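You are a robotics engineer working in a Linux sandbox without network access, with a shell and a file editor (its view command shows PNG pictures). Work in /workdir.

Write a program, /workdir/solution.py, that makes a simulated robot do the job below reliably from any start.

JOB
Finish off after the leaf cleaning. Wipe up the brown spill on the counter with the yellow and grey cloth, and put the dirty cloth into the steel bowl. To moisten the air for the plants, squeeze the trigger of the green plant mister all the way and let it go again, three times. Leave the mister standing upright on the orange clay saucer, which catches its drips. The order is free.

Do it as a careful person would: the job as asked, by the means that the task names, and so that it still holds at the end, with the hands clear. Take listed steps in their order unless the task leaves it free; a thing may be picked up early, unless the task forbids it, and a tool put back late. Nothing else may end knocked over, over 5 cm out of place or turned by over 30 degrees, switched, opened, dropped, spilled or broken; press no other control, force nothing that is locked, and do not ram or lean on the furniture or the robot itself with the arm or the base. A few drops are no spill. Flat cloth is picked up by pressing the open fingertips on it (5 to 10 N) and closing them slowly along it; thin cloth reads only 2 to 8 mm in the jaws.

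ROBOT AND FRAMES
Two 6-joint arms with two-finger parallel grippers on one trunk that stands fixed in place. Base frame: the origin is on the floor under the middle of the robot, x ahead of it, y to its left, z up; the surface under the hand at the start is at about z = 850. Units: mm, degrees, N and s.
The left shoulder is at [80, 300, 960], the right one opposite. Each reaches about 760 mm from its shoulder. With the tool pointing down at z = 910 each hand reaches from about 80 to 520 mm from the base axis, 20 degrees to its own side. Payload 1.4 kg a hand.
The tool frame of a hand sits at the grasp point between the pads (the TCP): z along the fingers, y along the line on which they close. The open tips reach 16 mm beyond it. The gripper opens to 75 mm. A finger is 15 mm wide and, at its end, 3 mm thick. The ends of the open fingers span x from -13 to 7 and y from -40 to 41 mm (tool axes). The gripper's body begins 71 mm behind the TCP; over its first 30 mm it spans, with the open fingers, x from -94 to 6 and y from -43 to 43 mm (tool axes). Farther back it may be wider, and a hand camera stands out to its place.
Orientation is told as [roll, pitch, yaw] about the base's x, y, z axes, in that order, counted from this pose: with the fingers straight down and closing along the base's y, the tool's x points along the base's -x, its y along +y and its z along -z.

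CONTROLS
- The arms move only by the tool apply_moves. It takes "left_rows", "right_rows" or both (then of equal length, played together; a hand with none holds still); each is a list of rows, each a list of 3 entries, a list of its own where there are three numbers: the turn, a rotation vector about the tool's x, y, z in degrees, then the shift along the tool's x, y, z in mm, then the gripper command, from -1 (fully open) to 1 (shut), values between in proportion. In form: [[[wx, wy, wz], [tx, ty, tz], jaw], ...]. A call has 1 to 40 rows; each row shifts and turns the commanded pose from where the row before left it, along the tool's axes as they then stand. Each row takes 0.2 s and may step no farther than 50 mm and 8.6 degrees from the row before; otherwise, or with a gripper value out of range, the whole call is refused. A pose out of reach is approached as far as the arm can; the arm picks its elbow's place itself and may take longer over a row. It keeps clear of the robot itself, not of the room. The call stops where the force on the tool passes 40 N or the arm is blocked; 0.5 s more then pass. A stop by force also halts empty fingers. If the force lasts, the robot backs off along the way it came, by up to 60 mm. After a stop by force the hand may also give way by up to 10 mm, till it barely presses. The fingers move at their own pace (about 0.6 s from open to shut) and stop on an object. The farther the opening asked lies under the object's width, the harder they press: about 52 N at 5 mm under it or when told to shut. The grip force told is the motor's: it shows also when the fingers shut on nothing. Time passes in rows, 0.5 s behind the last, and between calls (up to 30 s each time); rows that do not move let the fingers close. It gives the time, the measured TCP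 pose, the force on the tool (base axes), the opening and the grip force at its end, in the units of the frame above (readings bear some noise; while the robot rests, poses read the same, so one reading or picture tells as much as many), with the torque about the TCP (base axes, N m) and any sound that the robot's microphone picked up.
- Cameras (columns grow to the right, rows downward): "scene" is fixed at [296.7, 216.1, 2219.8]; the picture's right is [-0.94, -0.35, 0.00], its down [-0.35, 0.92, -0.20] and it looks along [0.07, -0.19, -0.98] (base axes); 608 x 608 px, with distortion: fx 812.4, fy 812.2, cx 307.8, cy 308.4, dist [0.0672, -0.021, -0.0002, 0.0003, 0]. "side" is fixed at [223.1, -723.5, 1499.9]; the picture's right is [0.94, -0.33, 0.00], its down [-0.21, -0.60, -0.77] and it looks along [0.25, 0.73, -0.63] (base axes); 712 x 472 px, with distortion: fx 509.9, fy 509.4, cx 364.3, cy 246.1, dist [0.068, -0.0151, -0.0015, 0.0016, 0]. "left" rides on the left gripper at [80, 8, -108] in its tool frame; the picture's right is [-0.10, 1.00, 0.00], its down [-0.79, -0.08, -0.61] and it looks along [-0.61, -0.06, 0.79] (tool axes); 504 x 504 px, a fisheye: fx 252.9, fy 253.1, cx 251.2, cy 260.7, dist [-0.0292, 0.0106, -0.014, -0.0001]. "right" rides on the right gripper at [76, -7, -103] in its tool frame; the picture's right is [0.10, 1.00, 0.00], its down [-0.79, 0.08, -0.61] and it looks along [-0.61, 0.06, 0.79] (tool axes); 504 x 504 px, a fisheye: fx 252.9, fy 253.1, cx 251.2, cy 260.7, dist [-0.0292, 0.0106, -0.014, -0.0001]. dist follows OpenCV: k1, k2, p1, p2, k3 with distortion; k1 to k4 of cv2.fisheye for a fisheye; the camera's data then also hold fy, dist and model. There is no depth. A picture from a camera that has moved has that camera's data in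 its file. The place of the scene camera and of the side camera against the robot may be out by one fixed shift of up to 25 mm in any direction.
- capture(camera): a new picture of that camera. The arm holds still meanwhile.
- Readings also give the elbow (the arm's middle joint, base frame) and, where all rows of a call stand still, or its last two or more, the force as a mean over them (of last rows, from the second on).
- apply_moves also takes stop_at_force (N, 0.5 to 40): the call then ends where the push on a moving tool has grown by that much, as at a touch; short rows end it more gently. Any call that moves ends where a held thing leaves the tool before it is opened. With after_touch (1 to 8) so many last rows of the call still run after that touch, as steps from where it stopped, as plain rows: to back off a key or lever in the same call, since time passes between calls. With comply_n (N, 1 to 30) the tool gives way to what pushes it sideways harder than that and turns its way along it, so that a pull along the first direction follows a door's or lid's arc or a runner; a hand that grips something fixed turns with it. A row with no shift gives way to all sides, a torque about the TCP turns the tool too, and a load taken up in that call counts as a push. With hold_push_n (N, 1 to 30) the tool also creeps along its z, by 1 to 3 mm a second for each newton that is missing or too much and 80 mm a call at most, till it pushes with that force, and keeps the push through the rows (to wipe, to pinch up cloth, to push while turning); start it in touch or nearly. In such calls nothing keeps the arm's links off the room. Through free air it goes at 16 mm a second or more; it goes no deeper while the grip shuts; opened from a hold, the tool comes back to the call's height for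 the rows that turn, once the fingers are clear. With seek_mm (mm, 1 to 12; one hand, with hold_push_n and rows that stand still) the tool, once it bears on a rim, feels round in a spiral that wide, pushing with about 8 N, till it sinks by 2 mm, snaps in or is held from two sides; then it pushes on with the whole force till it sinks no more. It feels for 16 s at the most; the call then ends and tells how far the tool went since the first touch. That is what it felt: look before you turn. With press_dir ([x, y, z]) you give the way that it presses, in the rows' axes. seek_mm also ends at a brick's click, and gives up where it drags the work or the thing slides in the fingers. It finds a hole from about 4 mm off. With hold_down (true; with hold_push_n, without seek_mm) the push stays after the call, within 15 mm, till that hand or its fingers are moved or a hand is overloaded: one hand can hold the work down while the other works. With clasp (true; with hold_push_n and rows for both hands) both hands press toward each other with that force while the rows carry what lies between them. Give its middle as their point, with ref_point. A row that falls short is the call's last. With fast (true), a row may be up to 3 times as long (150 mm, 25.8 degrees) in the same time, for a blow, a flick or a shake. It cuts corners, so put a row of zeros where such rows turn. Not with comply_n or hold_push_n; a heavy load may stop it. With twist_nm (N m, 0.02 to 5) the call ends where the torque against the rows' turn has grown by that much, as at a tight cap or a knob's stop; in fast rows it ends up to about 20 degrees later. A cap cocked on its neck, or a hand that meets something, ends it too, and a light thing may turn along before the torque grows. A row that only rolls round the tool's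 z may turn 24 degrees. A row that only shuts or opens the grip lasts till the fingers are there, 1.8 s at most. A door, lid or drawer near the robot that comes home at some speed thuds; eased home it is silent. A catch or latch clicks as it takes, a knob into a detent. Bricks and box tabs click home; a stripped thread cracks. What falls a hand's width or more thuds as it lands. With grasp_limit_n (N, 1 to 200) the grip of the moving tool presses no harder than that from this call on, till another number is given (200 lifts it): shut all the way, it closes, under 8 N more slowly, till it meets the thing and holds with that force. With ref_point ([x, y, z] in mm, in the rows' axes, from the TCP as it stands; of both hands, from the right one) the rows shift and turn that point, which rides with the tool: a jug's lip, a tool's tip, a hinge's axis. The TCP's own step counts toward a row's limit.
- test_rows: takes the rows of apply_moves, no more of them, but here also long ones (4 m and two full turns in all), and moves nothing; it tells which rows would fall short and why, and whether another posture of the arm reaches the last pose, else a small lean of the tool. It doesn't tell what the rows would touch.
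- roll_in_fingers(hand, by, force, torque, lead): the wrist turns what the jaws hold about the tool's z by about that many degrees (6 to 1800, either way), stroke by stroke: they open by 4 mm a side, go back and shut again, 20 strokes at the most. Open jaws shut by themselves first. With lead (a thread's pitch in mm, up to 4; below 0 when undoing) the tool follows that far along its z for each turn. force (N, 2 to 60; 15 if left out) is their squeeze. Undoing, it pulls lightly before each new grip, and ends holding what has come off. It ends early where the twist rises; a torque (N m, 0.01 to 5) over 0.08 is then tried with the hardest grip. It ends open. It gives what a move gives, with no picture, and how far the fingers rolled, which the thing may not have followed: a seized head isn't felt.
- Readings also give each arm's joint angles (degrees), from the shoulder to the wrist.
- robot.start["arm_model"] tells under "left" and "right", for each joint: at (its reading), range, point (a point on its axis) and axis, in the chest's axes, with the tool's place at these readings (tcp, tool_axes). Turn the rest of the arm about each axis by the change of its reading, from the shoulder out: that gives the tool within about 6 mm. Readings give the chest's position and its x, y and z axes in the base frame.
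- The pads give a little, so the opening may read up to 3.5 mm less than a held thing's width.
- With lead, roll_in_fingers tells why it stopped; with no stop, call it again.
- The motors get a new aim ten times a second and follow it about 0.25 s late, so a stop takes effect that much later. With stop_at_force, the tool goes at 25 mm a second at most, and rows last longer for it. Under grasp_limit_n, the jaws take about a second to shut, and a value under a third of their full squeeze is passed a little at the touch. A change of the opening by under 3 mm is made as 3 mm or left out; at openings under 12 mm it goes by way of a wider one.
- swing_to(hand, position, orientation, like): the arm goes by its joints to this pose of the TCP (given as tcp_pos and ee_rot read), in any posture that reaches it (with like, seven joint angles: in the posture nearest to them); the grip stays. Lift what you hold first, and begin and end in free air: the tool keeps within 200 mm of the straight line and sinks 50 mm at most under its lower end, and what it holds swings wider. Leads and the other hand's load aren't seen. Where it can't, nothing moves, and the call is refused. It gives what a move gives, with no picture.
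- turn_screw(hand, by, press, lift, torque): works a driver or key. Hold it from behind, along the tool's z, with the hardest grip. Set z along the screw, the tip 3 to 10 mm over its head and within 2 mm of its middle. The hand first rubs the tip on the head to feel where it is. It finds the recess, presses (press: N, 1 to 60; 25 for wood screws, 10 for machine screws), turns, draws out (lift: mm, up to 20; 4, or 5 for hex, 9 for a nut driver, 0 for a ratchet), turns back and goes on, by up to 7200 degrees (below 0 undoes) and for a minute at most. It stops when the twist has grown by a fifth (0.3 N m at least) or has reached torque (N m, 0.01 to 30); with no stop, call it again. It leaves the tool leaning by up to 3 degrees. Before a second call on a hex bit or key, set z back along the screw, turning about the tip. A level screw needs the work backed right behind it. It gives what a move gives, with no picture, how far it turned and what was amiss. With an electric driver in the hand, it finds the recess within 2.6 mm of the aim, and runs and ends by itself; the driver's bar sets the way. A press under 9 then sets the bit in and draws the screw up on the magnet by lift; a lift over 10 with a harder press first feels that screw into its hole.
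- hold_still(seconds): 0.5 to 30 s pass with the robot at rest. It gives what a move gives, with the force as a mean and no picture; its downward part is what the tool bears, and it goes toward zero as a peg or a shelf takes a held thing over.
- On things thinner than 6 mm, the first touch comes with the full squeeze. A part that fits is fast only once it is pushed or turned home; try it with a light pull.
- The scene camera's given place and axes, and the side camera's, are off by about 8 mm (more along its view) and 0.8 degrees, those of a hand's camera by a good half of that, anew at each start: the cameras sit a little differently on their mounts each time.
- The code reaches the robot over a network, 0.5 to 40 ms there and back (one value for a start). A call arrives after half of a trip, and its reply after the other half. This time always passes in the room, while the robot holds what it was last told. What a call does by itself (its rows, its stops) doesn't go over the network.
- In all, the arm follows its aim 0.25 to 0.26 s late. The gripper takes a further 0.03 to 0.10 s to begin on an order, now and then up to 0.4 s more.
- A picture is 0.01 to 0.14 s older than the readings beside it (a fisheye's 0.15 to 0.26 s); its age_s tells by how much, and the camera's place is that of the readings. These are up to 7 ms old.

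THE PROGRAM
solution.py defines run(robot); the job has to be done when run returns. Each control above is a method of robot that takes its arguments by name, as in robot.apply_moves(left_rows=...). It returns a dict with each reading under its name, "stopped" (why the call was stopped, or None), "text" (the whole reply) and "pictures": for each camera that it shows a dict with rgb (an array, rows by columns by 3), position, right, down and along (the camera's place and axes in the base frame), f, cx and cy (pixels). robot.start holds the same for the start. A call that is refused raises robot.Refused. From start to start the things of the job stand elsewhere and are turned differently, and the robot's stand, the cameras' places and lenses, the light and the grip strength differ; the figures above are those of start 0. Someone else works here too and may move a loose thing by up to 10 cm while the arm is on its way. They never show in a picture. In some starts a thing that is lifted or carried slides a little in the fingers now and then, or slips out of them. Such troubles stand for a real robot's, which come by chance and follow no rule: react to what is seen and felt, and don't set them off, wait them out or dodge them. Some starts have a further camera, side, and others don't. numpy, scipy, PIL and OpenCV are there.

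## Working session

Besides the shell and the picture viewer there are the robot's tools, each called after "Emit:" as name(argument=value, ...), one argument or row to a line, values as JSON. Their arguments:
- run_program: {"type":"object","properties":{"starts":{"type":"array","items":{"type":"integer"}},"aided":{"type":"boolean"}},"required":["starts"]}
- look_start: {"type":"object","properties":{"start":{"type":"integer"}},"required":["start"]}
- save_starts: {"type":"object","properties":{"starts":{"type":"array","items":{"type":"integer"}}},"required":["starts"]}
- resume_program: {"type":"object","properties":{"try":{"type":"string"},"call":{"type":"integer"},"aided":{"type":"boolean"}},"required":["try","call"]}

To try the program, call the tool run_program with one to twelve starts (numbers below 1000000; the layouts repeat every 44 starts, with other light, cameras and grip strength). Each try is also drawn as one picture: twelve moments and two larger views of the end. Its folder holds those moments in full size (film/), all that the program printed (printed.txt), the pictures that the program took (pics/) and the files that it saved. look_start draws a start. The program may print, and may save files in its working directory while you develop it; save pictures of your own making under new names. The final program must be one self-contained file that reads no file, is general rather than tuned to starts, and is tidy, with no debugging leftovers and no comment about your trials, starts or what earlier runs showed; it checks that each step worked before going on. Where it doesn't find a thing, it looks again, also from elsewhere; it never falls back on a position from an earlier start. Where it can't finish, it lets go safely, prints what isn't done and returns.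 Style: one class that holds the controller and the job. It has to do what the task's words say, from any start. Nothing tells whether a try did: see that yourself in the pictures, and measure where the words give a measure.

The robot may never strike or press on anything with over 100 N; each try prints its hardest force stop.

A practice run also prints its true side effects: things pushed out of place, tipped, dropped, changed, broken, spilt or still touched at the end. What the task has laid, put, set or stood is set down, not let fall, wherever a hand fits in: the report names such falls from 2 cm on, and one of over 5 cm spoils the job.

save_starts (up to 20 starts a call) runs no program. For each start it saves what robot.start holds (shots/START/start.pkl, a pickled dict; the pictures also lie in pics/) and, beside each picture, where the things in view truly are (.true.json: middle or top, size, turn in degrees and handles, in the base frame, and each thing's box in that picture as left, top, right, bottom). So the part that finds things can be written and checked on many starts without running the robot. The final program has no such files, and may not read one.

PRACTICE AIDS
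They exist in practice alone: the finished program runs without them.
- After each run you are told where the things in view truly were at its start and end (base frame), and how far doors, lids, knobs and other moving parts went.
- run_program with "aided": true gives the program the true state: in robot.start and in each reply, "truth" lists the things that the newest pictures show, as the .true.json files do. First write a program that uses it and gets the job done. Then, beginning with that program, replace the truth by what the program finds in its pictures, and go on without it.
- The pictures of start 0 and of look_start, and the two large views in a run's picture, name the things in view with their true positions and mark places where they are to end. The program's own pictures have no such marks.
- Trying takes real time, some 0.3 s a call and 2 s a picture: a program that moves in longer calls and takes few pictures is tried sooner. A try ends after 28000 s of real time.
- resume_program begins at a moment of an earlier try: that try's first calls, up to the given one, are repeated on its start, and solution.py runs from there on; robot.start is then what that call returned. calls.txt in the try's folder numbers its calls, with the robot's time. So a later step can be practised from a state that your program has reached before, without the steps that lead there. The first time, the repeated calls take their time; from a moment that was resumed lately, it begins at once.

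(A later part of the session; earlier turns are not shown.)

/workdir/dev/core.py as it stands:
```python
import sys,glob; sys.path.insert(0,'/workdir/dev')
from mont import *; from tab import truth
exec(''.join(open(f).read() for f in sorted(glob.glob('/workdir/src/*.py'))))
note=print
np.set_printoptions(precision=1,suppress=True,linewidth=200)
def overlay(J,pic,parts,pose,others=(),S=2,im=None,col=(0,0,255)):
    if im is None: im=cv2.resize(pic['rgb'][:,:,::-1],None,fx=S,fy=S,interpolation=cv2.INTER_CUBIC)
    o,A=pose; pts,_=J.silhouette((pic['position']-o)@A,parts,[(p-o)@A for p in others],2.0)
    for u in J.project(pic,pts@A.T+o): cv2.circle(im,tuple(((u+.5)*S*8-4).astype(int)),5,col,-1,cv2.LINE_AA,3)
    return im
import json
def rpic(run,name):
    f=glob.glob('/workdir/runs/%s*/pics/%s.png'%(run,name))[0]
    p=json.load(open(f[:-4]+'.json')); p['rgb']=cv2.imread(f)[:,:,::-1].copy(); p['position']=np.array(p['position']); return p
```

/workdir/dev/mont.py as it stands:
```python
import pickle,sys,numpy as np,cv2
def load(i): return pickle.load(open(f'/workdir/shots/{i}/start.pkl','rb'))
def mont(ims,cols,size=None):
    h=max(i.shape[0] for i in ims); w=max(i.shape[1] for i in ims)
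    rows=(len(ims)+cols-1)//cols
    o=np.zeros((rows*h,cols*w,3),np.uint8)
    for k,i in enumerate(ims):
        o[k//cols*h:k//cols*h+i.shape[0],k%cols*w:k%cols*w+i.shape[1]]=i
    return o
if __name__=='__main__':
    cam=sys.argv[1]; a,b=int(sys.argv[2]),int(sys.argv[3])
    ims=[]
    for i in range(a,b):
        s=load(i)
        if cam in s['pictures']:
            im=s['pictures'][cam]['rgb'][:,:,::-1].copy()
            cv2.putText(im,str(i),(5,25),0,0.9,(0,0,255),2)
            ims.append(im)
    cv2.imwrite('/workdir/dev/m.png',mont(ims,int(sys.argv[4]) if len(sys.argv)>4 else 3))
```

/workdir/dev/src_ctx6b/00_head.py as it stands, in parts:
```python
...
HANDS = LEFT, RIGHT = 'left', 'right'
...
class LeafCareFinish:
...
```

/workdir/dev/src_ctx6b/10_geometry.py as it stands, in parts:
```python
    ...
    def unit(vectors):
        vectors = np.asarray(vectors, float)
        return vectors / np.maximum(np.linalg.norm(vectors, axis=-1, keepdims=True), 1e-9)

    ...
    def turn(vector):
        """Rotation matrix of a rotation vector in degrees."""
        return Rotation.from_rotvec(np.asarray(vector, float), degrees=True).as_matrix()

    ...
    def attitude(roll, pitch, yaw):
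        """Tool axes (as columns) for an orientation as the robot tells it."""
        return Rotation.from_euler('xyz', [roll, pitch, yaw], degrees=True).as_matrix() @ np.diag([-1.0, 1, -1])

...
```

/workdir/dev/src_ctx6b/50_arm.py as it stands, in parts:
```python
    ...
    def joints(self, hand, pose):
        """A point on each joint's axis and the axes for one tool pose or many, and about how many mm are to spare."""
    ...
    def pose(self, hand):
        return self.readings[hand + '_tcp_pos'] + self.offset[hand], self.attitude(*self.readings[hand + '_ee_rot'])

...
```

```bash
cd /workdir && python dev/sm.py 024; sed -n '/on_saucer/,/plan_wipe/p' runs/024_start173/notes.txt | cut -c1-250 | sed 's/array//g' | head -90
```

```text
024_start152 calls 150 approaches 2 lifts 1 pinches 2
024_start165 calls 150 approaches 2 lifts 1 pinches 2
024_start166 calls 147 approaches 2 lifts 1 pinches 2
024_start167 calls 202 approaches 3 lifts 2 pinches 2
   #187 pinch_cloth stopped in row 10 (right hand): the held thing left the tool; the commanded pose is now the measured one
024_start168 calls 156 approaches 2 lifts 1 pinches 2
024_start170 calls 151 approaches 2 lifts 1 pinches 2
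024_start173 calls 269 approaches 3 lifts 2 pinches 3
   #137 carry_way stopped in row 5 (right hand): the arm was blocked; the commanded pose is now the measured one
   #137 carry_way g bowl [ 526. -189.  912.  -92.] -> [ 444. -140.  912.  -93.] 0
   #137 carry_way saucer [ 827. -181.  864.   72.] -> [ 822. -182.  864.   72.] 0
   #264 cloth_in_bowl g bowl [ 444. -140.  912.  -93.] -> [ 449. -139.  912.  -88.] 0
024_start174 calls 198 approaches 3 lifts 2 pinches 2
#43 on_saucer -> False
   plan left [  30.   22. -545.]
   plan left [  30.   22. -553.]
   plan right [22. 30. -6.]
   plan right [ 15.  30. -10.]
#44 staging_place left right -> ([710.  60. 850.] (0 0 0))
   shifts [0. 0. 1.]
   shifts [0. 0. 1.]
#50 fit 10 l 0.96 foot [737.3  63.6 845.8] rot [ 1.2 -0.5 -0.1] edge [  4.4 116.7 173.5] op 74.6 true [711.0, 48.0, 931.0] yaw -89.0 tilt 0 trig -0.0
#54 fit 11 l 0.99 foot [742.   69.2 852.3] rot [ 1.1 -0.4 -0.1] edge [ -2.9  64.2 164.9] op 45.7 true [711.0, 48.0, 931.0] yaw -89.0 tilt 0 trig -0.0
#57 fit 12 l 0.99 foot [738.9  66.4 850.6] rot [ 1.   0.1 -0.1] edge [  0.   31.8 167.2] op 45.7 true [711.0, 48.0, 931.0] yaw -89.0 tilt 0 trig -0.0
   shifts [0. 0. 0.]
#58 approach_mister left -> True
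#64 fit 13 l 1.00 foot [739.1  66.6 851.4] rot [ 0.9  0.1 -0. ] edge [  0.5  -0.3 165.1] op 45.7 true [711.0, 48.0, 931.0] yaw -89.0 tilt 0 trig -0.0
#64 enclose_mister left -> True
#67 fit 14 l 1.00 foot [738.5  66.3 850.5] rot [ 0.7  0.6 -0. ] edge [ -0.3   0.6 164.8] op 28.3 true [711.0, 49.0, 931.0] yaw -89.0 tilt 0 trig -0.0
#69 lift_mister left -> True
#71 fit 15 l 1.00 foot [737.5  67.4 896. ] rot [ 0.9  0.8 -0.2] edge [ -0.3   0.4 165. ] op 28.3 true [710.0, 49.0, 974.0] yaw -89.0 tilt 1 trig -0.0
   head 0.89 [0. 0. 0.]
   stances [(30, ([0, 0, 0]))]
#72 carry_way left -> (74.3 (0 0 0) ([ 726.5   62.  1041.4]/[ 1.  90.4  0.6] [ 723.6   61.4 1041.4]/[ 1.3 90.4  0.2] [ 721.8   61.1 1041.4]/[ 1.4 90.4  0.1] [ 710.6   60.  1041.4]/[ 0.8 90.4  0.8]))
   shifts [0. 0. 0.]
#76 fit 16 l 1.00 foot [710.1  61.7 895.2] rot [ 0.9  0.8 -0.2] edge [ -0.3   0.5 164.8] op 28.3 true [684.0, 46.0, 974.0] yaw -89.0 tilt 1 trig -0.0
   head 0.87 [0.9 1.5 0. ]
   stances [(30, ([0, 0, 0]))]
   too high by [-1.1  0.8 -0. ]
#85 fit 17 l 1.00 foot [707.   63.5 850. ] rot [1.  0.3 0.1] edge [  0.1  -0.6 165.2] op 46.4 true [679.0, 46.0, 931.0] yaw -89.0 tilt 0 trig -0.0
#86 let_go_mister left -> None
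#88 on_saucer -> False
   plan left [  30.   30. -538.]
   plan left [  30.   30. -546.]
   plan right [30. 30. -6.]
   plan right [ 30.  30. -11.]
   shifts [0. 1. 0.]
   shifts [1. 0. 2.]
   shifts [1. 0. 2.]
   shifts [0. 0. 2.]
#99 fit 18 r 0.95 foot [713.1  52.9 831.1] rot [-2.7  1.5  1. ] edge [  6.6 131.5 185.1] op 75.0 true [679.0, 46.0, 931.0] yaw -89.0 tilt 0 trig -0.0
#102 fit 19 r 1.00 foot [702.8  52.4 852. ] rot [-2.3  2.  -0.1] edge [ -1.5  63.3 164.6] op 46.0 true [679.0, 46.0, 931.0] yaw -89.0 tilt 0 trig -0.0
#105 fit 20 r 1.00 foot [699.1  54.2 853.5] rot [-2.2  3.2  1.6] edge [  0.8  35.8 163.2] op 46.0 true [679.0, 46.0, 931.0] yaw -89.0 tilt 0 trig -0.0
   shifts [0. 0. 0.]
#106 approach_mister right -> True
#111 fit 21 r 1.00 foot [697.9  54.  852.9] rot [-1.9  3.   1.9] edge [  0.5   0.6 163.4] op 46.0 true [679.0, 45.0, 931.0] yaw -87.0 tilt 0 trig -0.0
#115 fit 22 r 1.00 foot [697.6  54.6 850.6] rot [-1.9  3.2  2.2] edge [  0.3   0.2 162.3] op 46.0 true [679.0, 45.0, 931.0] yaw -87.0 tilt 0 trig -0.0
#119 fit 23 r 1.00 foot [697.3  54.2 850.4] rot [-1.9  3.3  1.8] edge [  0.3   0.2 166.2] op 46.0 true [679.0, 45.0, 931.0] yaw -87.0 tilt 0 trig -0.0
#119 enclose_mister right -> True
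#122 fit 24 r 1.00 foot [696.8  54.6 850.7] rot [-1.9  3.4  3.3] edge [ -0.1   0.1 167.5] op 28.3 true [679.0, 45.0, 931.0] yaw -86.0 tilt 0 trig -0.0
#124 lift_mister right -> True
#126 fit 25 r 1.00 foot [698.3  56.9 896.7] rot [-1.4  3.1  3.8] edge [ -0.1   0.2 167.5] op 28.3 true [679.0, 45.0, 976.0] yaw -86.0 tilt 0 trig -0.0
   head 0.88 [ 1.6 -0.9  0. ]
   stances [(-10, ([28., 13., 12.])), (-22, ([18., 10.,  9.]))]
#127 carry_way right -> (4.6 (28.4 13 12) ([ 720.    36.5 1044. ]/[-7.1 93.   4.8] [ 779.6  -27.4 1047.3]/[-7.  83.6  5.9] [ 818.3 -130.8 1047.5]/[-3.3 79.2  1.6] [ 817.6 -185.3 1047.5]/[-20.1  79.9  23.5]))
   shifts [2. 1. 0.]
   shifts [2. 0. 0.]
   shifts [1. 1. 0.]
#135 fit 26 r 1.00 foot [ 829.6 -178.   866.1] rot [ 2.3 -5.2 29.2] edge [ -0.2  -0.1 167.5] op 28.3 true [788.0, -198.0, 946.0] yaw -60.0 tilt 9 trig -0.0
   head 0.83 [-9.4 -3.1  0. ]
   stances [(-17, ([29., 17., 14.])), (-29, ([19., 13., 12.]))]
#136 carry_way right -> (-19.2 (28.5 17 14) ([ 712.5 -157.8 1043.9]/[-2.6 93.2  0. ] [ 766.9 -188.  1076.2]/[-2.  93.2 -0.6] [ 793.1 -196.9 1079.3]/[-3.9 93.2  1.4] [ 808.9 -188.7 1047.5]/[-19.7  78.   23.9]))
   #137 stopped in row 5 (right hand): the arm was blocked; the commanded pose is now the measured one ['stopped in row 5 (right hand): the arm was blocked; the commanded pose is now the measured one']
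#140 fit 27 r 1.00 foot [ 739.9 -166.2  927.6] rot [-0.4 -4.4  7.6] edge [ -0.2   0.3 167.3] op 28.3 true [720.0, -179.0, 1011.0] yaw -83.0 tilt 8 trig -0.0
   head 0.74 [15.1 -5.   0. ]
   stances [(16, ([19., 10.,  9.])), (13, ([29., 13., 12.]))]
#141 carry_way right -> (26.7 (18.9 10 9) ([ 788.3 -180.5 1043.7]/[-8.5 94.9  6. ] [ 788.2 -180.5 1043.7]/[-8.6 94.9  6. ] [ 788.8 -180.7 1043.7]/[-7.4 94.9  4.8] [ 821.5 -180.8 1046.9]/[-14.6  85.5  14.7]))
   shifts [1. 2. 0.]
   shifts [2. 1. 0.]
#147 fit 28 r 1.00 foot [ 835.4 -179.7  878.8] rot [-0.1 -3.5 20.9] edge [ -0.2   0.4 167.3] op 28.3 true [795.0, -187.0, 962.0] yaw -70.0 tilt 8 trig -0.0
   head 0.76 [-8.2  2.7  0. ]
   stances [(10, ([ 9., 10.,  9.])), (7, ([29., 17., 14.]))]
#148 carry_way right -> (17.1 (28.7 17 14) ([ 773.7 -177.8 1043.7]/[-10.1  94.7   7.5] [ 775.2 -182.  1043.7]/[-8.9 94.7  6.3] [ 789.  -185.9 1044.6]/[-11.   92.9   8.7] [ 804.1 -190.7 1047.1]/[-20.3  79.5  23.7]))
   shifts [2. 2. 0.]
   shifts [2. 0. 0.]
#154 fit 29 r 1.00 foot [ 829.6 -177.9  900.5] rot [ 2.3 -9.9 30.3] edge [ -0.2   0.4 167.2] op 28.3 true [791.0, -193.0, 981.0] yaw -60.0 tilt 14 trig -0.0
   head 0.87 [-1.6  5.2  0. ]
   stances [(11, ([ 8., 10.,  9.])), (6, ([28., 17., 14.]))]
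#160 fit 30 r 1.00 foot [ 824.8 -179.   894.1] rot [ 2.5 -9.5 29.8] edge [ -0.1  -0.1 167.4] op 28.3 true [789.0, -199.0, 975.0] yaw -59.0 tilt 13 trig -0.0
   head 0.87 [ 1.8 -1.1  0. ]
   stances [(13, ([ 8., 10.,  9.])), (7, ([28., 17., 14.]))]
   too high by [ 0.6  0.1 -3. ]
#169 fit 31 r 1.00 foot [ 822.5 -177.1  853.7] rot [ 1.2  3.5 30. ] edge [  3.9  33.8 170.9] op 46.3 true [804.0, -193.0, 939.0] yaw -60.0 tilt 0 trig -0.0
#170 let_go_mister right -> None
#172 on_saucer -> True
#172 attempt -> None
#173 plan_wipe left -> (-10.0 35 -100 [535.1 148.  870. ])
#269 on_saucer -> True
#269 attempt -> None
```

```bash
cd /workdir && python dev/lg.py 024_start173 123 166 | grep -v hold_still | cut -c1-170; cat dev/jt.py | head -30
```

```text
123 r 4 sum [-39.8   0.4   1.8] pos [700.2, 43.7, 988.4] [-20.6, -86.9, 22.6] F [13.4, 10.8, -3.0] op 28.3 elb [272.1, -149.0, 1070.9]
124 r 3 sum [-40.4   1.2   0.4] pos [701.5, 45.0, 1029.0] [-22.0, -86.5, 24.1] F [1.0, -0.5, -4.5] op 28.3 elb [273.1, -148.0, 1066.9]
126 capture {'camera': 'right'} ([679.0, 45.0, 976.0], 0)
127 capture {'camera': 'scene'} ([679.0, 45.0, 976.0], 0)
128 r 6 sum [-10.7 -81.5  49.5] pos [759.3, -32.6, 1061.8] [-179.3, -83.5, -172.9] F [7.6, 3.8, -0.5] op 28.3 elb [295.0, -192.1, 1073.1]
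129 capture {'camera': 'scene'} ([747.0, -34.0, 1008.0], 10)
130 r 5 sum [ 17.8 -84.2  22.9] pos [797.0, -111.0, 1046.1] [-174.4, -80.0, 179.3] F [-0.4, 0.3, 0.2] op 28.3 elb [316.1, -220.8, 1052.2]
131 capture {'camera': 'scene'} ([786.0, -113.0, 995.0], 14)
132 r 8 sum [ 15.6 -87.7  -7.2] pos [810.9, -200.5, 1018.1] [175.2, -82.9, -147.0] F [11.2, 1.4, -2.0] op 28.3 elb [335.1, -291.1, 1026.9]
133 capture {'camera': 'scene'} ([799.0, -197.0, 991.0], 13)
135 capture {'camera': 'right'} ([788.0, -198.0, 946.0], 9)
136 capture {'camera': 'scene'} ([788.0, -198.0, 946.0], 9)
137 r 5 sum [-17.5  52.  -60.3] pos [728.4, -177.9, 1064.6] [-177.9, -85.6, -176.3] F [-12.5, -2.6, -1.3] op 28.3 elb [250.1, -260.1, 1158.1]
     stopped in row 5 (right hand): the arm was blocked; the commanded pose is now the measured one
138 r 3 sum [-61.6  -0.1   4.5] pos [730.6, -177.3, 1063.3] [-174.5, -86.9, -179.7] F [-2.8, 0.1, -4.2] op 28.3 elb [251.1, -260.2, 1157.0]
140 capture {'camera': 'right'} ([720.0, -179.0, 1011.0], 8)
141 capture {'camera': 'scene'} ([720.0, -179.0, 1011.0], 8)
142 r 4 sum [ 36.4 -14.3  41.5] pos [775.9, -184.9, 1050.0] [-15.9, -86.3, 25.0] F [-11.2, -1.3, -2.5] op 28.3 elb [293.0, -262.0, 1112.1]
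143 capture {'camera': 'scene'} ([759.0, -185.0, 998.0], 2)
144 r 5 sum [ 9.9 -9.1 29.7] pos [811.2, -187.6, 1021.2] [-165.6, -88.2, -175.5] F [6.9, 1.6, -2.8] op 28.3 elb [327.9, -273.9, 1045.9]
145 capture {'camera': 'scene'} ([803.0, -186.0, 1003.0], 11)
147 capture {'camera': 'right'} ([795.0, -187.0, 962.0], 8)
148 capture {'camera': 'scene'} ([794.0, -187.0, 957.0], 7)
149 r 4 sum [ -0.5   7.9 -35.4] pos [771.1, -189.4, 1070.1] [-139.1, -88.8, 149.2] F [-13.8, -2.5, -2.9] op 28.3 elb [284.0, -265.9, 1124.2]
150 capture {'camera': 'scene'} ([741.0, -194.0, 959.0], 1)
151 r 5 sum [  5.7 -16.   21.1] pos [801.4, -199.2, 1022.9] [173.0, -83.3, -144.4] F [-10.4, 0.8, -1.3] op 28.3 elb [326.9, -290.9, 1053.1]
152 capture {'camera': 'scene'} ([792.0, -193.0, 985.0], 14)
154 capture {'camera': 'right'} ([791.0, -193.0, 981.0], 14)
155 capture {'camera': 'scene'} ([791.0, -193.0, 981.0], 14)
156 r 1 sum [-10.5  -4.4  -3.1] pos [800.3, -205.4, 1028.7] [179.5, -82.0, -150.7] F [8.6, -0.8, -4.0] op 28.3 elb [325.9, -294.0, 1055.1]
157 r 1 sum [-2.7  0.9  0.6] pos [799.6, -204.5, 1028.2] [179.3, -82.1, -150.5] F [11.9, -0.5, -4.6] op 28.3 elb [325.7, -294.1, 1055.9]
158 r 1 sum [-4.3 -1.3 -0.1] pos [800.7, -205.7, 1026.0] [177.5, -82.5, -148.8] F [-4.8, -0.1, -3.4] op 28.3 elb [326.1, -294.9, 1055.0]
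160 capture {'camera': 'right'} ([789.0, -199.0, 975.0], 13)
161 capture {'camera': 'scene'} ([789.0, -199.0, 975.0], 13)
162 r 3 sum [34.6  6.5 -7. ] pos [795.3, -202.5, 1020.7] [-176.0, -80.5, -155.1] F [-1.7, 0.5, -1.0] op 28.3 elb [323.2, -293.0, 1062.0]
163 r 1 sum [ 7.5 -3.  -0.4] pos [797.6, -204.1, 1003.6] [179.3, -82.1, -150.7] F [-12.6, -0.1, -1.7] op 28.3 elb [326.0, -293.1, 1054.9]
164 r 8 sum [54.   4.5 -6.2] pos [798.2, -202.9, 993.8] [176.0, -83.1, -147.3] F [-8.1, -1.8, 1.6] op 28.3 elb [327.0, -293.1, 1052.0]
165 r 1 sum [-4.7 -1.2  0.8] pos [799.6, -203.0, 994.0] [173.5, -83.6, -144.8] F [-9.5, 0.0, 0.9] op 28.3 elb [328.0, -292.9, 1049.9]
166 r 1 sum [0. 0. 0.] pos [799.6, -202.9, 994.2] [173.5, -83.6, -144.8] F [-6.7, -0.6, -0.5] op 28.3 elb [328.0, -292.9, 1049.9]
exec(open('/workdir/dev/core.py').read())
import pickle
run,h,a,b=sys.argv[1],sys.argv[2],int(sys.argv[3]),int(sys.argv[4])
class R: pass
r=R(); r.start=load(int(run.split('start')[1])%44); J=LeafCareFinish(r)
L=pickle.load(open('/workdir/runs/%s/log.pkl'%run,'rb'))
def ang(pose):
    p,ax,sp=J.joints(h,pose); u=J.unit(p[2]-p[1]); f=J.unit(p[3]-p[2]); l=J.unit(p[4]-p[3]); el=lambda v:np.degrees(np.arctan2(v[2],np.hypot(*v[:2])))
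    return np.array([90-el(u),el(u)-el(f)+13.8,el(f)-el(l)-13.8,sp])
cmd=J.pose(h)
for i,(k,kw,rr) in enumerate(L[:b]):
    if h+'_rows' in kw:
        for w,t,_ in kw[h+'_rows']: cmd=(cmd[0]+cmd[1]@t,cmd[1]@J.turn(w))
    if h+'_tcp_pos' not in rr: continue
    me=(np.array(rr[h+'_tcp_pos']),J.attitude(*rr[h+'_ee_rot']))
    if i+1>=a: print(i+1,k[:4],'cmd',cmd[0],ang(cmd),'meas',me[0],ang(me),'read',np.array(rr[h+'_joint angles'])[[1,3,4]],'OOR' if 'out of reach' in rr['text'] else '',rr['stopped'] or '')
    if rr['stopped']: cmd=me
```

```bash
cd /workdir && python dev/jt.py 024_start173 right 124 161 | cut -c1-170; python - <<'E'
import pickle
L=pickle.load(open('/workdir/runs/024_start173/log.pkl','rb'))
for i in list(range(128,137))+list(range(144,153)):
    k,kw,r=L[i-1]; print(i,k,r.get('time_s'),[p.get('age_s') for p in r['pictures'].values()],r['text'][:60].replace('\n','|'),end=' ; ')
E
```

```text
124 appl cmd [ 703.    39.5 1080. ] [63.3 33.2 -9.8  7.4] meas [ 701.5   45.  1029. ] [66.1 33.1 -5.3  7.3] read [66.2 32.8 -5.1]  
125 hold cmd [ 703.    39.5 1080. ] [63.3 33.2 -9.8  7.4] meas [ 701.4   45.7 1031.9] [66.3 32.2 -5.   6.7] read [66.4 32.1 -5. ]  
128 appl cmd [ 760.   -36.5 1093.9] [ 64.   38.2 -25.4  11.6] meas [ 759.3  -32.6 1061.8] [ 64.6  38.2 -19.6  11.6] read [ 64.7  37.9 -19.4]  
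130 appl cmd [ 796.2 -116.7 1082.1] [ 69.1  34.7 -30.9   8.5] meas [ 797.  -111.  1046.1] [ 69.6  35.2 -25.    9. ] read [ 69.6  35.1 -24.9]  
132 appl cmd [ 809.  -205.8 1067.8] [ 74.3  24.6 -23.8  -4.2] meas [ 810.9 -200.5 1018.1] [ 75.4  27.4 -20.6  -0.2] read [ 75.3  27.5 -20.7]  
134 hold cmd [ 809.  -205.8 1067.8] [ 74.3  24.6 -23.8  -4.2] meas [ 811.6 -200.9 1000.9] [ 76.3  28.  -20.6   0.9] read [ 76.5  27.6 -20.4]  
137 appl cmd [ 733.3 -176.1 1073.4] [ 42.1  75.5 -32.9  73.1] meas [ 728.4 -177.9 1064.6] [ 41.3  78.2 -33.9  79.4] read [ 41.3  78.1 -33.9]  stopped in row 5 (right hand
138 appl cmd [ 725.5 -178.4 1126.3] [ 38.7  75.8 -36.6  73.7] meas [ 730.6 -177.3 1063.3] [ 41.7  76.5 -31.3  75.3] read [ 41.7  76.5 -31.3]  
139 hold cmd [ 725.5 -178.4 1126.3] [ 38.7  75.8 -36.6  73.7] meas [ 730.6 -177.3 1062.4] [ 41.7  76.4 -30.9  75. ] read [ 41.7  76.4 -30.9]  
142 appl cmd [ 773.7 -187.  1097. ] [ 51.8  51.6 -17.2  27.8] meas [ 775.9 -184.9 1050. ] [ 54.8  49.8 -11.   25.3] read [ 54.8  49.7 -10.9]  
144 appl cmd [ 805.3 -189.9 1090.6] [ 65.8  34.5 -22.5   8.4] meas [ 811.2 -187.6 1021.2] [ 70.8  30.5 -13.1   5.4] read [ 70.9  30.3 -13. ]  
146 hold cmd [ 805.3 -189.9 1090.6] [ 65.8  34.5 -22.5   8.4] meas [ 813.5 -187.2 1013.7] [ 72.3  29.5 -13.7   3.5] read [ 72.2  29.5 -13.8]  
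149 appl cmd [ 769.3 -192.2 1085.4] [ 50.3  56.5 -20.   35.4] meas [ 771.1 -189.4 1070.1] [ 51.5  55.4 -17.9  33.7] read [ 51.6  55.3 -17.8]  
151 appl cmd [ 794.5 -202.8 1082.2] [ 65.6  40.6 -33.6  14.1] meas [ 801.4 -199.2 1022.9] [ 69.4  37.8 -24.7  11.3] read [ 69.4  37.7 -24.5]  
153 hold cmd [ 794.5 -202.8 1082.2] [ 65.6  40.6 -33.6  14.1] meas [ 802.  -199.2 1033.4] [ 69.5  36.8 -25.3  10.3] read [ 69.6  36.6 -25.3]  
156 appl cmd [ 791.3 -209.  1091.7] [ 64.   42.  -34.   15.6] meas [ 800.3 -205.4 1028.7] [ 68.7  39.3 -27.   12.7] read [ 68.9  38.9 -26.7]  
157 appl cmd [ 790.7 -208.1 1094.5] [ 63.5  42.5 -33.8  16.1] meas [ 799.6 -204.5 1028.2] [ 68.4  39.9 -27.2  13.4] read [ 68.6  39.5 -27. ]  
158 appl cmd [ 790.1 -209.7 1098.6] [ 63.1  42.3 -33.4  15.9] meas [ 800.7 -205.7 1026. ] [ 68.9  39.  -26.3  12.4] read [ 69.   38.9 -26.3]  
159 hold cmd [ 790.1 -209.7 1098.6] [ 63.1  42.3 -33.4  15.9] meas [ 800.1 -205.5 1027.4] [ 68.6  39.3 -26.5  12.7] read [ 68.7  39.2 -26.5]  
128 apply_moves 128.5 [] time_s: 128.5|left_tcp_pos: [310.6, 369.7, 1076.7]|left_ee_r ; 129 capture None [0.098] taken ; 130 apply_moves 130.1 [] time_s: 130.1|left_tcp_pos: [310.6, 369.6, 1076.7]|left_ee_r ; 131 capture None [0.098] taken ; 132 apply_moves 132.4 [] time_s: 132.4|left_tcp_pos: [310.6, 369.8, 1076.8]|left_ee_r ; 133 capture None [0.101] taken ; 134 hold_still 133.5 [] time_s: 133.5|left_tcp_pos: [310.6, 369.8, 1076.8]|left_ee_r ; 135 capture None [0.25] taken ; 136 capture None [0.09] taken ; 144 apply_moves 147.3 [] time_s: 147.3|left_tcp_pos: [310.6, 369.8, 1076.9]|left_ee_r ; 145 capture None [0.099] taken ; 146 hold_still 148.4 [] time_s: 148.4|left_tcp_pos: [310.6, 369.8, 1076.9]|left_ee_r ; 147 capture None [0.234] taken ; 148 capture None [0.107] taken ; 149 apply_moves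 152.5 [] time_s: 152.5|left_tcp_pos: [310.6, 369.8, 1076.9]|left_ee_r ; 150 capture None [0.105] taken ; 151 apply_moves 154.2 [] time_s: 154.2|left_tcp_pos: [310.6, 369.8, 1076.9]|left_ee_r ; 152 capture None [0.082] taken ; 
```

```bash
cd /workdir && cat > dev/osc.py <<'E'
exec(open('/workdir/dev/core.py').read())
import pickle,os
class R: pass
out=[]
for f in sorted(glob.glob('/workdir/runs/0*/log.pkl')):
    run=f.split('/')[3]
    if int(run[:3])<int(sys.argv[1]) or run[:3] in('020','021'): continue
    r=R(); r.start=load(int(run.split('start')[1])%44); J=LeafCareFinish(r); L=pickle.load(open(f,'rb'))
    for h in HANDS:
        def ang(pose):
            p,ax,sp=J.joints(h,pose); u=J.unit(p[2]-p[1]); f=J.unit(p[3]-p[2]); el=lambda v:np.degrees(np.arctan2(v[2],np.hypot(*v[:2])))
            return el(u)-el(f)+13.8
        cmd=None
        for i,(k,kw,rr) in enumerate(L):
            if h+'_rows' not in kw: continue
            me=(np.array(rr[h+'_tcp_pos']),J.attitude(*rr[h+'_ee_rot']))
            if cmd is None: cmd=J.pose(h)
            A=[ang(cmd)]
            for w,t,_ in kw[h+'_rows']: cmd=(cmd[0]+cmd[1]@t,cmd[1]@J.turn(w)); A.append(ang(cmd))
            if rr['stopped']: cmd=me; continue
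            if 25<rr[h+'_opening']<32 and len(A)>2:
                nx=next((x for x in L[i+1:i+3] if x[0]!='capture'),None)
                if nx and nx[0]=='hold_still': out.append((A[-1],run,i+1,np.diff(A)[-3:],cmd[0][2]-me[0][2],nx[2][h+'_tcp_pos'][2]-me[0][2]))
for o in sorted(out,key=lambda o:o[0]):
    if abs(o[5])>5 or o[0]<32: print('%.1f'%o[0],o[1][2:],o[2],o[3],'lag %.0f then %.0f'%o[4:])
print(len(out))
E
python dev/osc.py 19
```

```text
22.2 4_start165 77 [-3.6 -2.7 -5. ] lag 39 then 1
24.6 4_start173 132 [-1.6 -3.7 -8.1] lag 50 then -17
27.0 9_start37 94 [-1.9 -3.7 -6.9] lag 24 then -1
27.4 9_start36 123 [0.6 0.5] lag 29 then -0
28.7 4_start167 127 [  5.   -7.7 -11.6] lag 35 then -5
29.0 4_start168 71 [-3.1 -4.  -5.6] lag 36 then 1
29.0 9_start36 134 [-1.9 -2.4] lag 36 then -0
30.0 9_start27 86 [0.3 0.2] lag 56 then 0
30.1 4_start168 79 [-2.1 -4.  -7.3] lag 30 then -5
30.4 4_start170 84 [-4.3 -5.5 -8. ] lag 38 then 0
30.7 9_start41 129 [ 1.  -2.3 -7.1] lag 44 then -26
30.9 9_start27 90 [ 7.8 -4.8 -9.2] lag 44 then -0
31.1 4_start167 122 [-1.3 -3.2 -6.4] lag 43 then 12
32.0 9_start41 142 [-1.1  4.1  0.5] lag 33 then -5
32.7 9_start41 149 [-0.9 -2.3 -4.6] lag 36 then -6
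34.5 4_start173 144 [-3.3 -4.7 -7.1] lag 69 then -8
40.6 4_start173 151 [-1.2 -3.1 -5.5] lag 59 then 11
116
```

```bash
cd /workdir && ls src dev && wc -l src/* && cat src/00_head.py src/10_geometry.py src/20_camera.py
```

```text
dev:
all.py
b.sh
col.py
core.py
crop.py
dbg.py
e.py
e1.py
e2.py
ed.py
fing.py
fing2.py
fits.py
fm.py
fp.py
gap.py
geo.py
ident.py
jt.py
kin.py
leaf.py
lf.py
lg.py
lib0.py
lib1.py
lib2.py
m.png
m0.png
m1.png
mfit.py
mont.py
mt.py
mt0.py
occ.py
osc.py
plan.py
pp.py
scn.py
show.py
sm.py
sp.py
sq.py
src_ctx3
src_ctx4
src_ctx6a
src_ctx6b
t.py
tab.py
why.py

src:
00_head.py
10_geometry.py
20_camera.py
30_models.py
40_find.py
50_arm.py
60_mister.py
70_cloth.py
80_job.py
90_run.py
   87 src/00_head.py
   36 src/10_geometry.py
  128 src/20_camera.py
   32 src/30_models.py
  140 src/40_find.py
  352 src/50_arm.py
  392 src/60_mister.py
  221 src/70_cloth.py
   36 src/80_job.py
    4 src/90_run.py
 1428 total
"""Mist the air, stand the mister on its saucer, wipe up the spill and put the cloth in the bowl."""
import itertools

import cv2
import numpy as np
from scipy import ndimage, optimize
from scipy.spatial import ConvexHull
from scipy.spatial.transform import Rotation

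HANDS = LEFT, RIGHT = 'left', 'right'
UP, LEVEL = np.array([0.0, 0.0, 1.0]), np.array([1.0, 1.0, 0.0])

# The things of the job (mm).
COUNTER = 850.0
BOWL_RADIUS, BOWL_HEIGHT = 130.0, 125.0
SAUCER_RADIUS, SAUCER_HEIGHT, SAUCER_FLOOR = 75.0, 28.0, 8.0
BOTTLE_RADIUS = 33.0
LEAF_HEIGHT, LEAF_SPREAD = 180.0, 70.0

# The part of the counter that is searched, as a grid of x and y.
PLAN_STEP = 2.5
PLAN = np.stack(np.meshgrid(np.arange(170, 1020, PLAN_STEP), np.arange(-570, 520, PLAN_STEP), indexing='ij'), -1)

# Pictures.
FISHEYE_RIM = 1.06
EDGE_FLOOR = 2.0

# The arm and its hand (mm). A finger section is its z, its least x and its thickness.
SHOULDER_OFFSET, UPPER_ARM, FOREARM, WRIST_LINK = 20.0, 264.0, 252.3, 74.0
LONGEST_SPAN = UPPER_ARM + FOREARM - 2.5
WRIST_TO_TCP = np.array([44.0, 0.0, 166.3])
FINGER_SECTIONS = ((15.1, -5.2, 2.8), (-9, -25.3, 6.4), (-36, -45.4, 17.5))
FULL_OPENING = 75.0
HAND_BALLS = np.array(
    [(80, 0, -108, 24), (52, 0, -113, 12), (28, 0, -117, 12), (-44, 0, -122, 33), (-95, 0, -166, 38)]
    + [(x, y, -86, 15) for x in (-82, -57, -31, -6) for y in (-31, 0, 31)]
    + [(x, y, z, 12) for x, z in ((-3, -55), (-28, -55), (-53, -60), (-3, -30), (-28, -30)) for y in (-40, 0, 40)]
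    + [(-3, y, 4, 12) for y in (-30, 0, 30)], float)
ARM_RADII = np.array([33] * 7 + [72] + [33] * 7 + [42] + [40] * 8, float)
SOFTNESS = 1 / np.array([80e3, 68e3, 90e3, 11e3, 11e3, 11e3])
STICKING = np.radians([0.15, 0.5, 0.4, 0.45, 0.25, 0.15])
# A hand that trails its command by more than this (mm) counts as blocked if a step doesn't move it.
LONGEST_LAG = 55.0

# Grips on the mister: where a point between the fingers' sloping upper edges comes to lie, toward the
# nozzle and over the foot (mm), and how far the fingers point upward to keep that edge off the head (degrees).
EDGE_POINT = np.array([-18.6, 0.0, -1.0])
TRIGGER_GRIP = (16.0, 172.2, 15.0)
COLLAR_GRIPS = ((0.0, 167.0, 0.0), (0.0, 166.0, -6.0))
COLLAR_OPENING = 46.0
STAND_OFF = 120.0
MISTER_WEIGHT = 3.6
CARRY_HEIGHT = 45.0
# At arm's length the mister is stood short of the saucer's middle (mm), and foot first (degrees).
STRETCHES = ((-3, 0), (2, 0), (5, 3), (7, 6), (10, 9), (13, 12), (17, 14))
SQUEEZES = 3

# Handling the cloth: heights of the TCP over the counter (mm) and forces (N).
CLOTH_TOUCH, CLOTH_HOVER, CLOTH_CLEAR = 20.0, 100.0, 310.0
PINCH_FORCE, WIPE_FORCE, CLOTH_WEIGHT = 7.0, 3.5, 0.3


class Unfinished(Exception):
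    """A step could not be done."""


class LeafCareFinish:
    def __init__(self, robot):
        self.robot = robot
        self.readings = dict(robot.start)
        chest, chest_axes = np.array(robot.start['chest position']), np.array(robot.start['chest axes'])
        # Places are kept as the scene camera gives them; offset takes a hand's readings into that frame.
        self.offset = {hand: np.zeros(3) for hand in HANDS}
        self.placed = set()
        self.base, self.command, self.trim = {}, {}, {}
        self.load = dict.fromkeys(HANDS, 0.0)
        self.opening = dict.fromkeys(HANDS, FULL_OPENING)
        self.mount, self.mount_share = {}, dict.fromkeys(HANDS, 0.0)
        for hand in HANDS:
            points = chest + np.array(robot.start['arm_model'][hand]['point']) @ chest_axes
            self.base[hand] = np.r_[points[0, :2], points[1, 2]]
            self.command[hand], self.trim[hand] = self.pose(hand), np.zeros(6)
        self.bowl = self.saucer = self.mister = self.cloth = self.spill = self.leaves = None
        # The held mister's pose in the tool frame, and the true vertical as that hand's readings give it.
        self.hold, self.vertical = None, UP
        self.squeezes = 0

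    # ----------------------------------------------------------------- geometry

    @staticmethod
    def unit(vectors):
        vectors = np.asarray(vectors, float)
        return vectors / np.maximum(np.linalg.norm(vectors, axis=-1, keepdims=True), 1e-9)

    @staticmethod
    def dot(a, b):
        return (a * b).sum(-1, keepdims=True)

    @staticmethod
    def turn(vector):
        """Rotation matrix of a rotation vector in degrees."""
        return Rotation.from_rotvec(np.asarray(vector, float), degrees=True).as_matrix()

    @staticmethod
    def turn_vector(matrix):
        return Rotation.from_matrix(matrix).as_rotvec(degrees=True)

    @staticmethod
    def attitude(roll, pitch, yaw):
        """Tool axes (as columns) for an orientation as the robot tells it."""
        return Rotation.from_euler('xyz', [roll, pitch, yaw], degrees=True).as_matrix() @ np.diag([-1.0, 1, -1])

    @staticmethod
    def lathe(profile, count=24):
        """Corners of a round part with this (height, radius) profile."""
        angles = np.arange(count) * 2 * np.pi / count
        return np.vstack([np.c_[r * np.cos(angles), r * np.sin(angles), np.full(count, h)] for h, r in profile])

    @staticmethod
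    def prism(profile, half_width):
        """Corners of a flat-sided part with this (x, z) profile."""
        return np.array([[x, side * half_width, z] for x, z in profile for side in (-1, 1)], float)

    # ------------------------------------------------------------------ cameras

    @staticmethod
    def project(pic, points):
        """Pixels of base-frame points."""
        axes = np.array([pic['right'], pic['down'], pic['along']])
        x, y, z = np.moveaxis((np.asarray(points, float) - pic['position']) @ axes.T, -1, 0)
        k = pic.get('dist', np.zeros(5))
        if pic.get('model') == 'fisheye':
            radius = np.maximum(np.hypot(x, y), 1e-9)
            angle = np.minimum(np.arctan2(radius, z), 1.35)
            gain = angle * np.polyval([k[3], k[2], k[1], k[0], 1], angle ** 2) / radius
            u, v = x * gain, y * gain
        else:
            a, b = x / np.maximum(z, 1), y / np.maximum(z, 1)
            r2 = np.minimum(a * a + b * b, 2.0)
            gain = np.polyval([k[4], k[1], k[0], 1], r2)
            u = a * gain + 2 * k[2] * a * b + k[3] * (r2 + 2 * a * a)
            v = b * gain + 2 * k[3] * a * b + k[2] * (r2 + 2 * b * b)
        return np.stack([pic['cx'] + pic['f'] * u, pic['cy'] + pic.get('fy', pic['f']) * v], -1)

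    @staticmethod
    def in_view(pic, pixels, margin=2):
        """Which pixels lie in the lit part of the picture."""
        rows, columns = pic['rgb'].shape[:2]
        u, v = pixels[..., 0], pixels[..., 1]
        seen = (u > margin) & (v > margin) & (u < columns - 1 - margin) & (v < rows - 1 - margin)
        if pic.get('model') == 'fisheye':
            seen &= np.hypot(u - pic['cx'], v - pic['cy']) < FISHEYE_RIM * pic['f'] - margin
        return seen

    @staticmethod
    def sample(image, pixels):
        """Bilinear values of a one-channel image."""
        return ndimage.map_coordinates(image, [pixels[..., 1], pixels[..., 0]], order=1, mode='nearest')

    @classmethod
    def silhouette(cls, eye, parts, others=(), spacing=3.0):
        """Points round the union of convex parts as seen from eye, and the edge's direction at each.

        Stretches that overlap one of the other parts are left out.
        """
        ahead = cls.unit(np.vstack(parts).mean(0) - eye)
        across = cls.unit(np.cross(ahead, np.eye(3)[np.argmin(abs(ahead))]))
        plane = np.array([across, np.cross(ahead, across)]).T

        def flat(points):
            return (points - eye) @ plane / np.maximum((points - eye) @ ahead, 5)[:, None]

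        hulls = [ConvexHull(flat(part)) for part in [*parts, *others]]
        found = []
        for part, hull in zip(parts, hulls):
            loop = part[np.r_[hull.vertices, hull.vertices[0]]]
            steps = np.diff(loop, axis=0)
            ends = np.cumsum(np.linalg.norm(steps, axis=1))
            marks = np.arange(spacing / 2, ends[-1], spacing)
            index = np.searchsorted(ends, marks)
            along = cls.unit(steps[index])
            points = loop[index + 1] - along * (ends[index] - marks)[:, None]
            slack = 1.0 / np.linalg.norm(points - eye, axis=1)
            free = np.ones(len(points), bool)
            for other in hulls:
                if other is not hull:
                    free &= (flat(points) @ other.equations[:, :2].T + other.equations[:, 2]).max(1) > slack
            found.append(np.hstack([points, along])[free])
        found = np.vstack(found)
        return found[:, :3], found[:, 3:]

    def edge_profiles(self, pic, image, points, along, reach):
        """How sharply the image falls outward across the edges, up to reach pixels off them."""
        pixels = self.project(pic, points)
        tangent = self.unit(self.project(pic, points + 0.5 * along) - pixels)
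        normal = np.c_[tangent[:, 1], -tangent[:, 0]]
        offsets = np.arange(-reach - 2, reach + 2.01, 0.5)
        grid = pixels[:, None] + offsets[:, None] * normal[:, None]
        values = sum(self.sample(image, grid + side * tangent[:, None]) for side in (-1, 0, 1)) / 3
        fall = -2 * ndimage.gaussian_filter1d(values, 1.6, axis=1, order=1, mode='nearest')
        return pixels, normal, offsets[3:-3], (fall * self.in_view(pic, grid, 4))[:, 3:-3]

    def fit_model(self, pic, layers, pose, slack, reaches, others=()):
        """Move a model till its outline lies on the picture's edges.

        layers: pairs of an image and the convex parts that are bright in it.
        slack: how far the pose may plausibly be off (mm along, degrees about the base's axes).
        others: base-frame parts that may hide the model.
        Returns the pose, the share of the outline that found its edge, and their strength.
        """
        slack = np.asarray(slack, float)

        def moved(x):
            return pose[0] + x[:3] * slack[:3], self.turn(x[3:] * slack[3:]) @ pose[1]

        def misses(x):
            origin, axes = moved(x)
            return ((self.project(pic, model @ axes.T + origin) - goal) * normal).sum(1)

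        x = np.zeros(6)
        for reach in reaches:
            origin, axes = moved(x)
            eye = (pic['position'] - origin) @ axes
            found = []
            for image, parts in layers:
                if image is None:
                    continue
                rest = [part for _, more in layers if more is not parts for part in more]
                rest += [(part - origin) @ axes for part in others]
                points, along = self.silhouette(eye, parts, rest)
                pixels, normal, offsets, fall = self.edge_profiles(
                    pic, image, points @ axes.T + origin, along @ axes.T, reach)
                best = 1 + np.argmax((fall * (1 - 0.4 * (offsets / reach) ** 2))[:, 1:-1], axis=1)
                before, peak, after = (fall[np.arange(len(best)), best + i] for i in (-1, 0, 1))
                fine = np.clip(0.25 * (after - before) / np.maximum(2 * peak - before - after, 1e-6), -0.5, 0.5)
                goal = pixels + (offsets[best] + fine)[:, None] * normal
                found.append(np.c_[points, goal, normal, peak][self.in_view(pic, pixels, 5)])
            found = np.vstack(found)
            if len(found) < 12:
                return pose, 0.0, 0.0
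            model, goal, normal, peak = found[:, :3], found[:, 3:5], found[:, 5:7], found[:, 7]
            trust = np.clip(peak / max(0.5 * np.percentile(peak, 75), EDGE_FLOOR), 0, 1)
            for _ in range(4):
                miss = misses(x)
                weight = trust / (1 + (miss / (0.3 * reach)) ** 2)
                jacobian = np.array([misses(x + 1e-3 * step) - miss for step in np.eye(6)]).T / 1e-3
                x -= np.linalg.solve(jacobian.T @ (weight[:, None] * jacobian) + np.eye(6),
                                     jacobian.T @ (weight * miss) + x)
        good = (abs(misses(x)) < 1.2) & (peak > EDGE_FLOOR)
        return moved(x), good.mean(), float((peak * good).mean())
```

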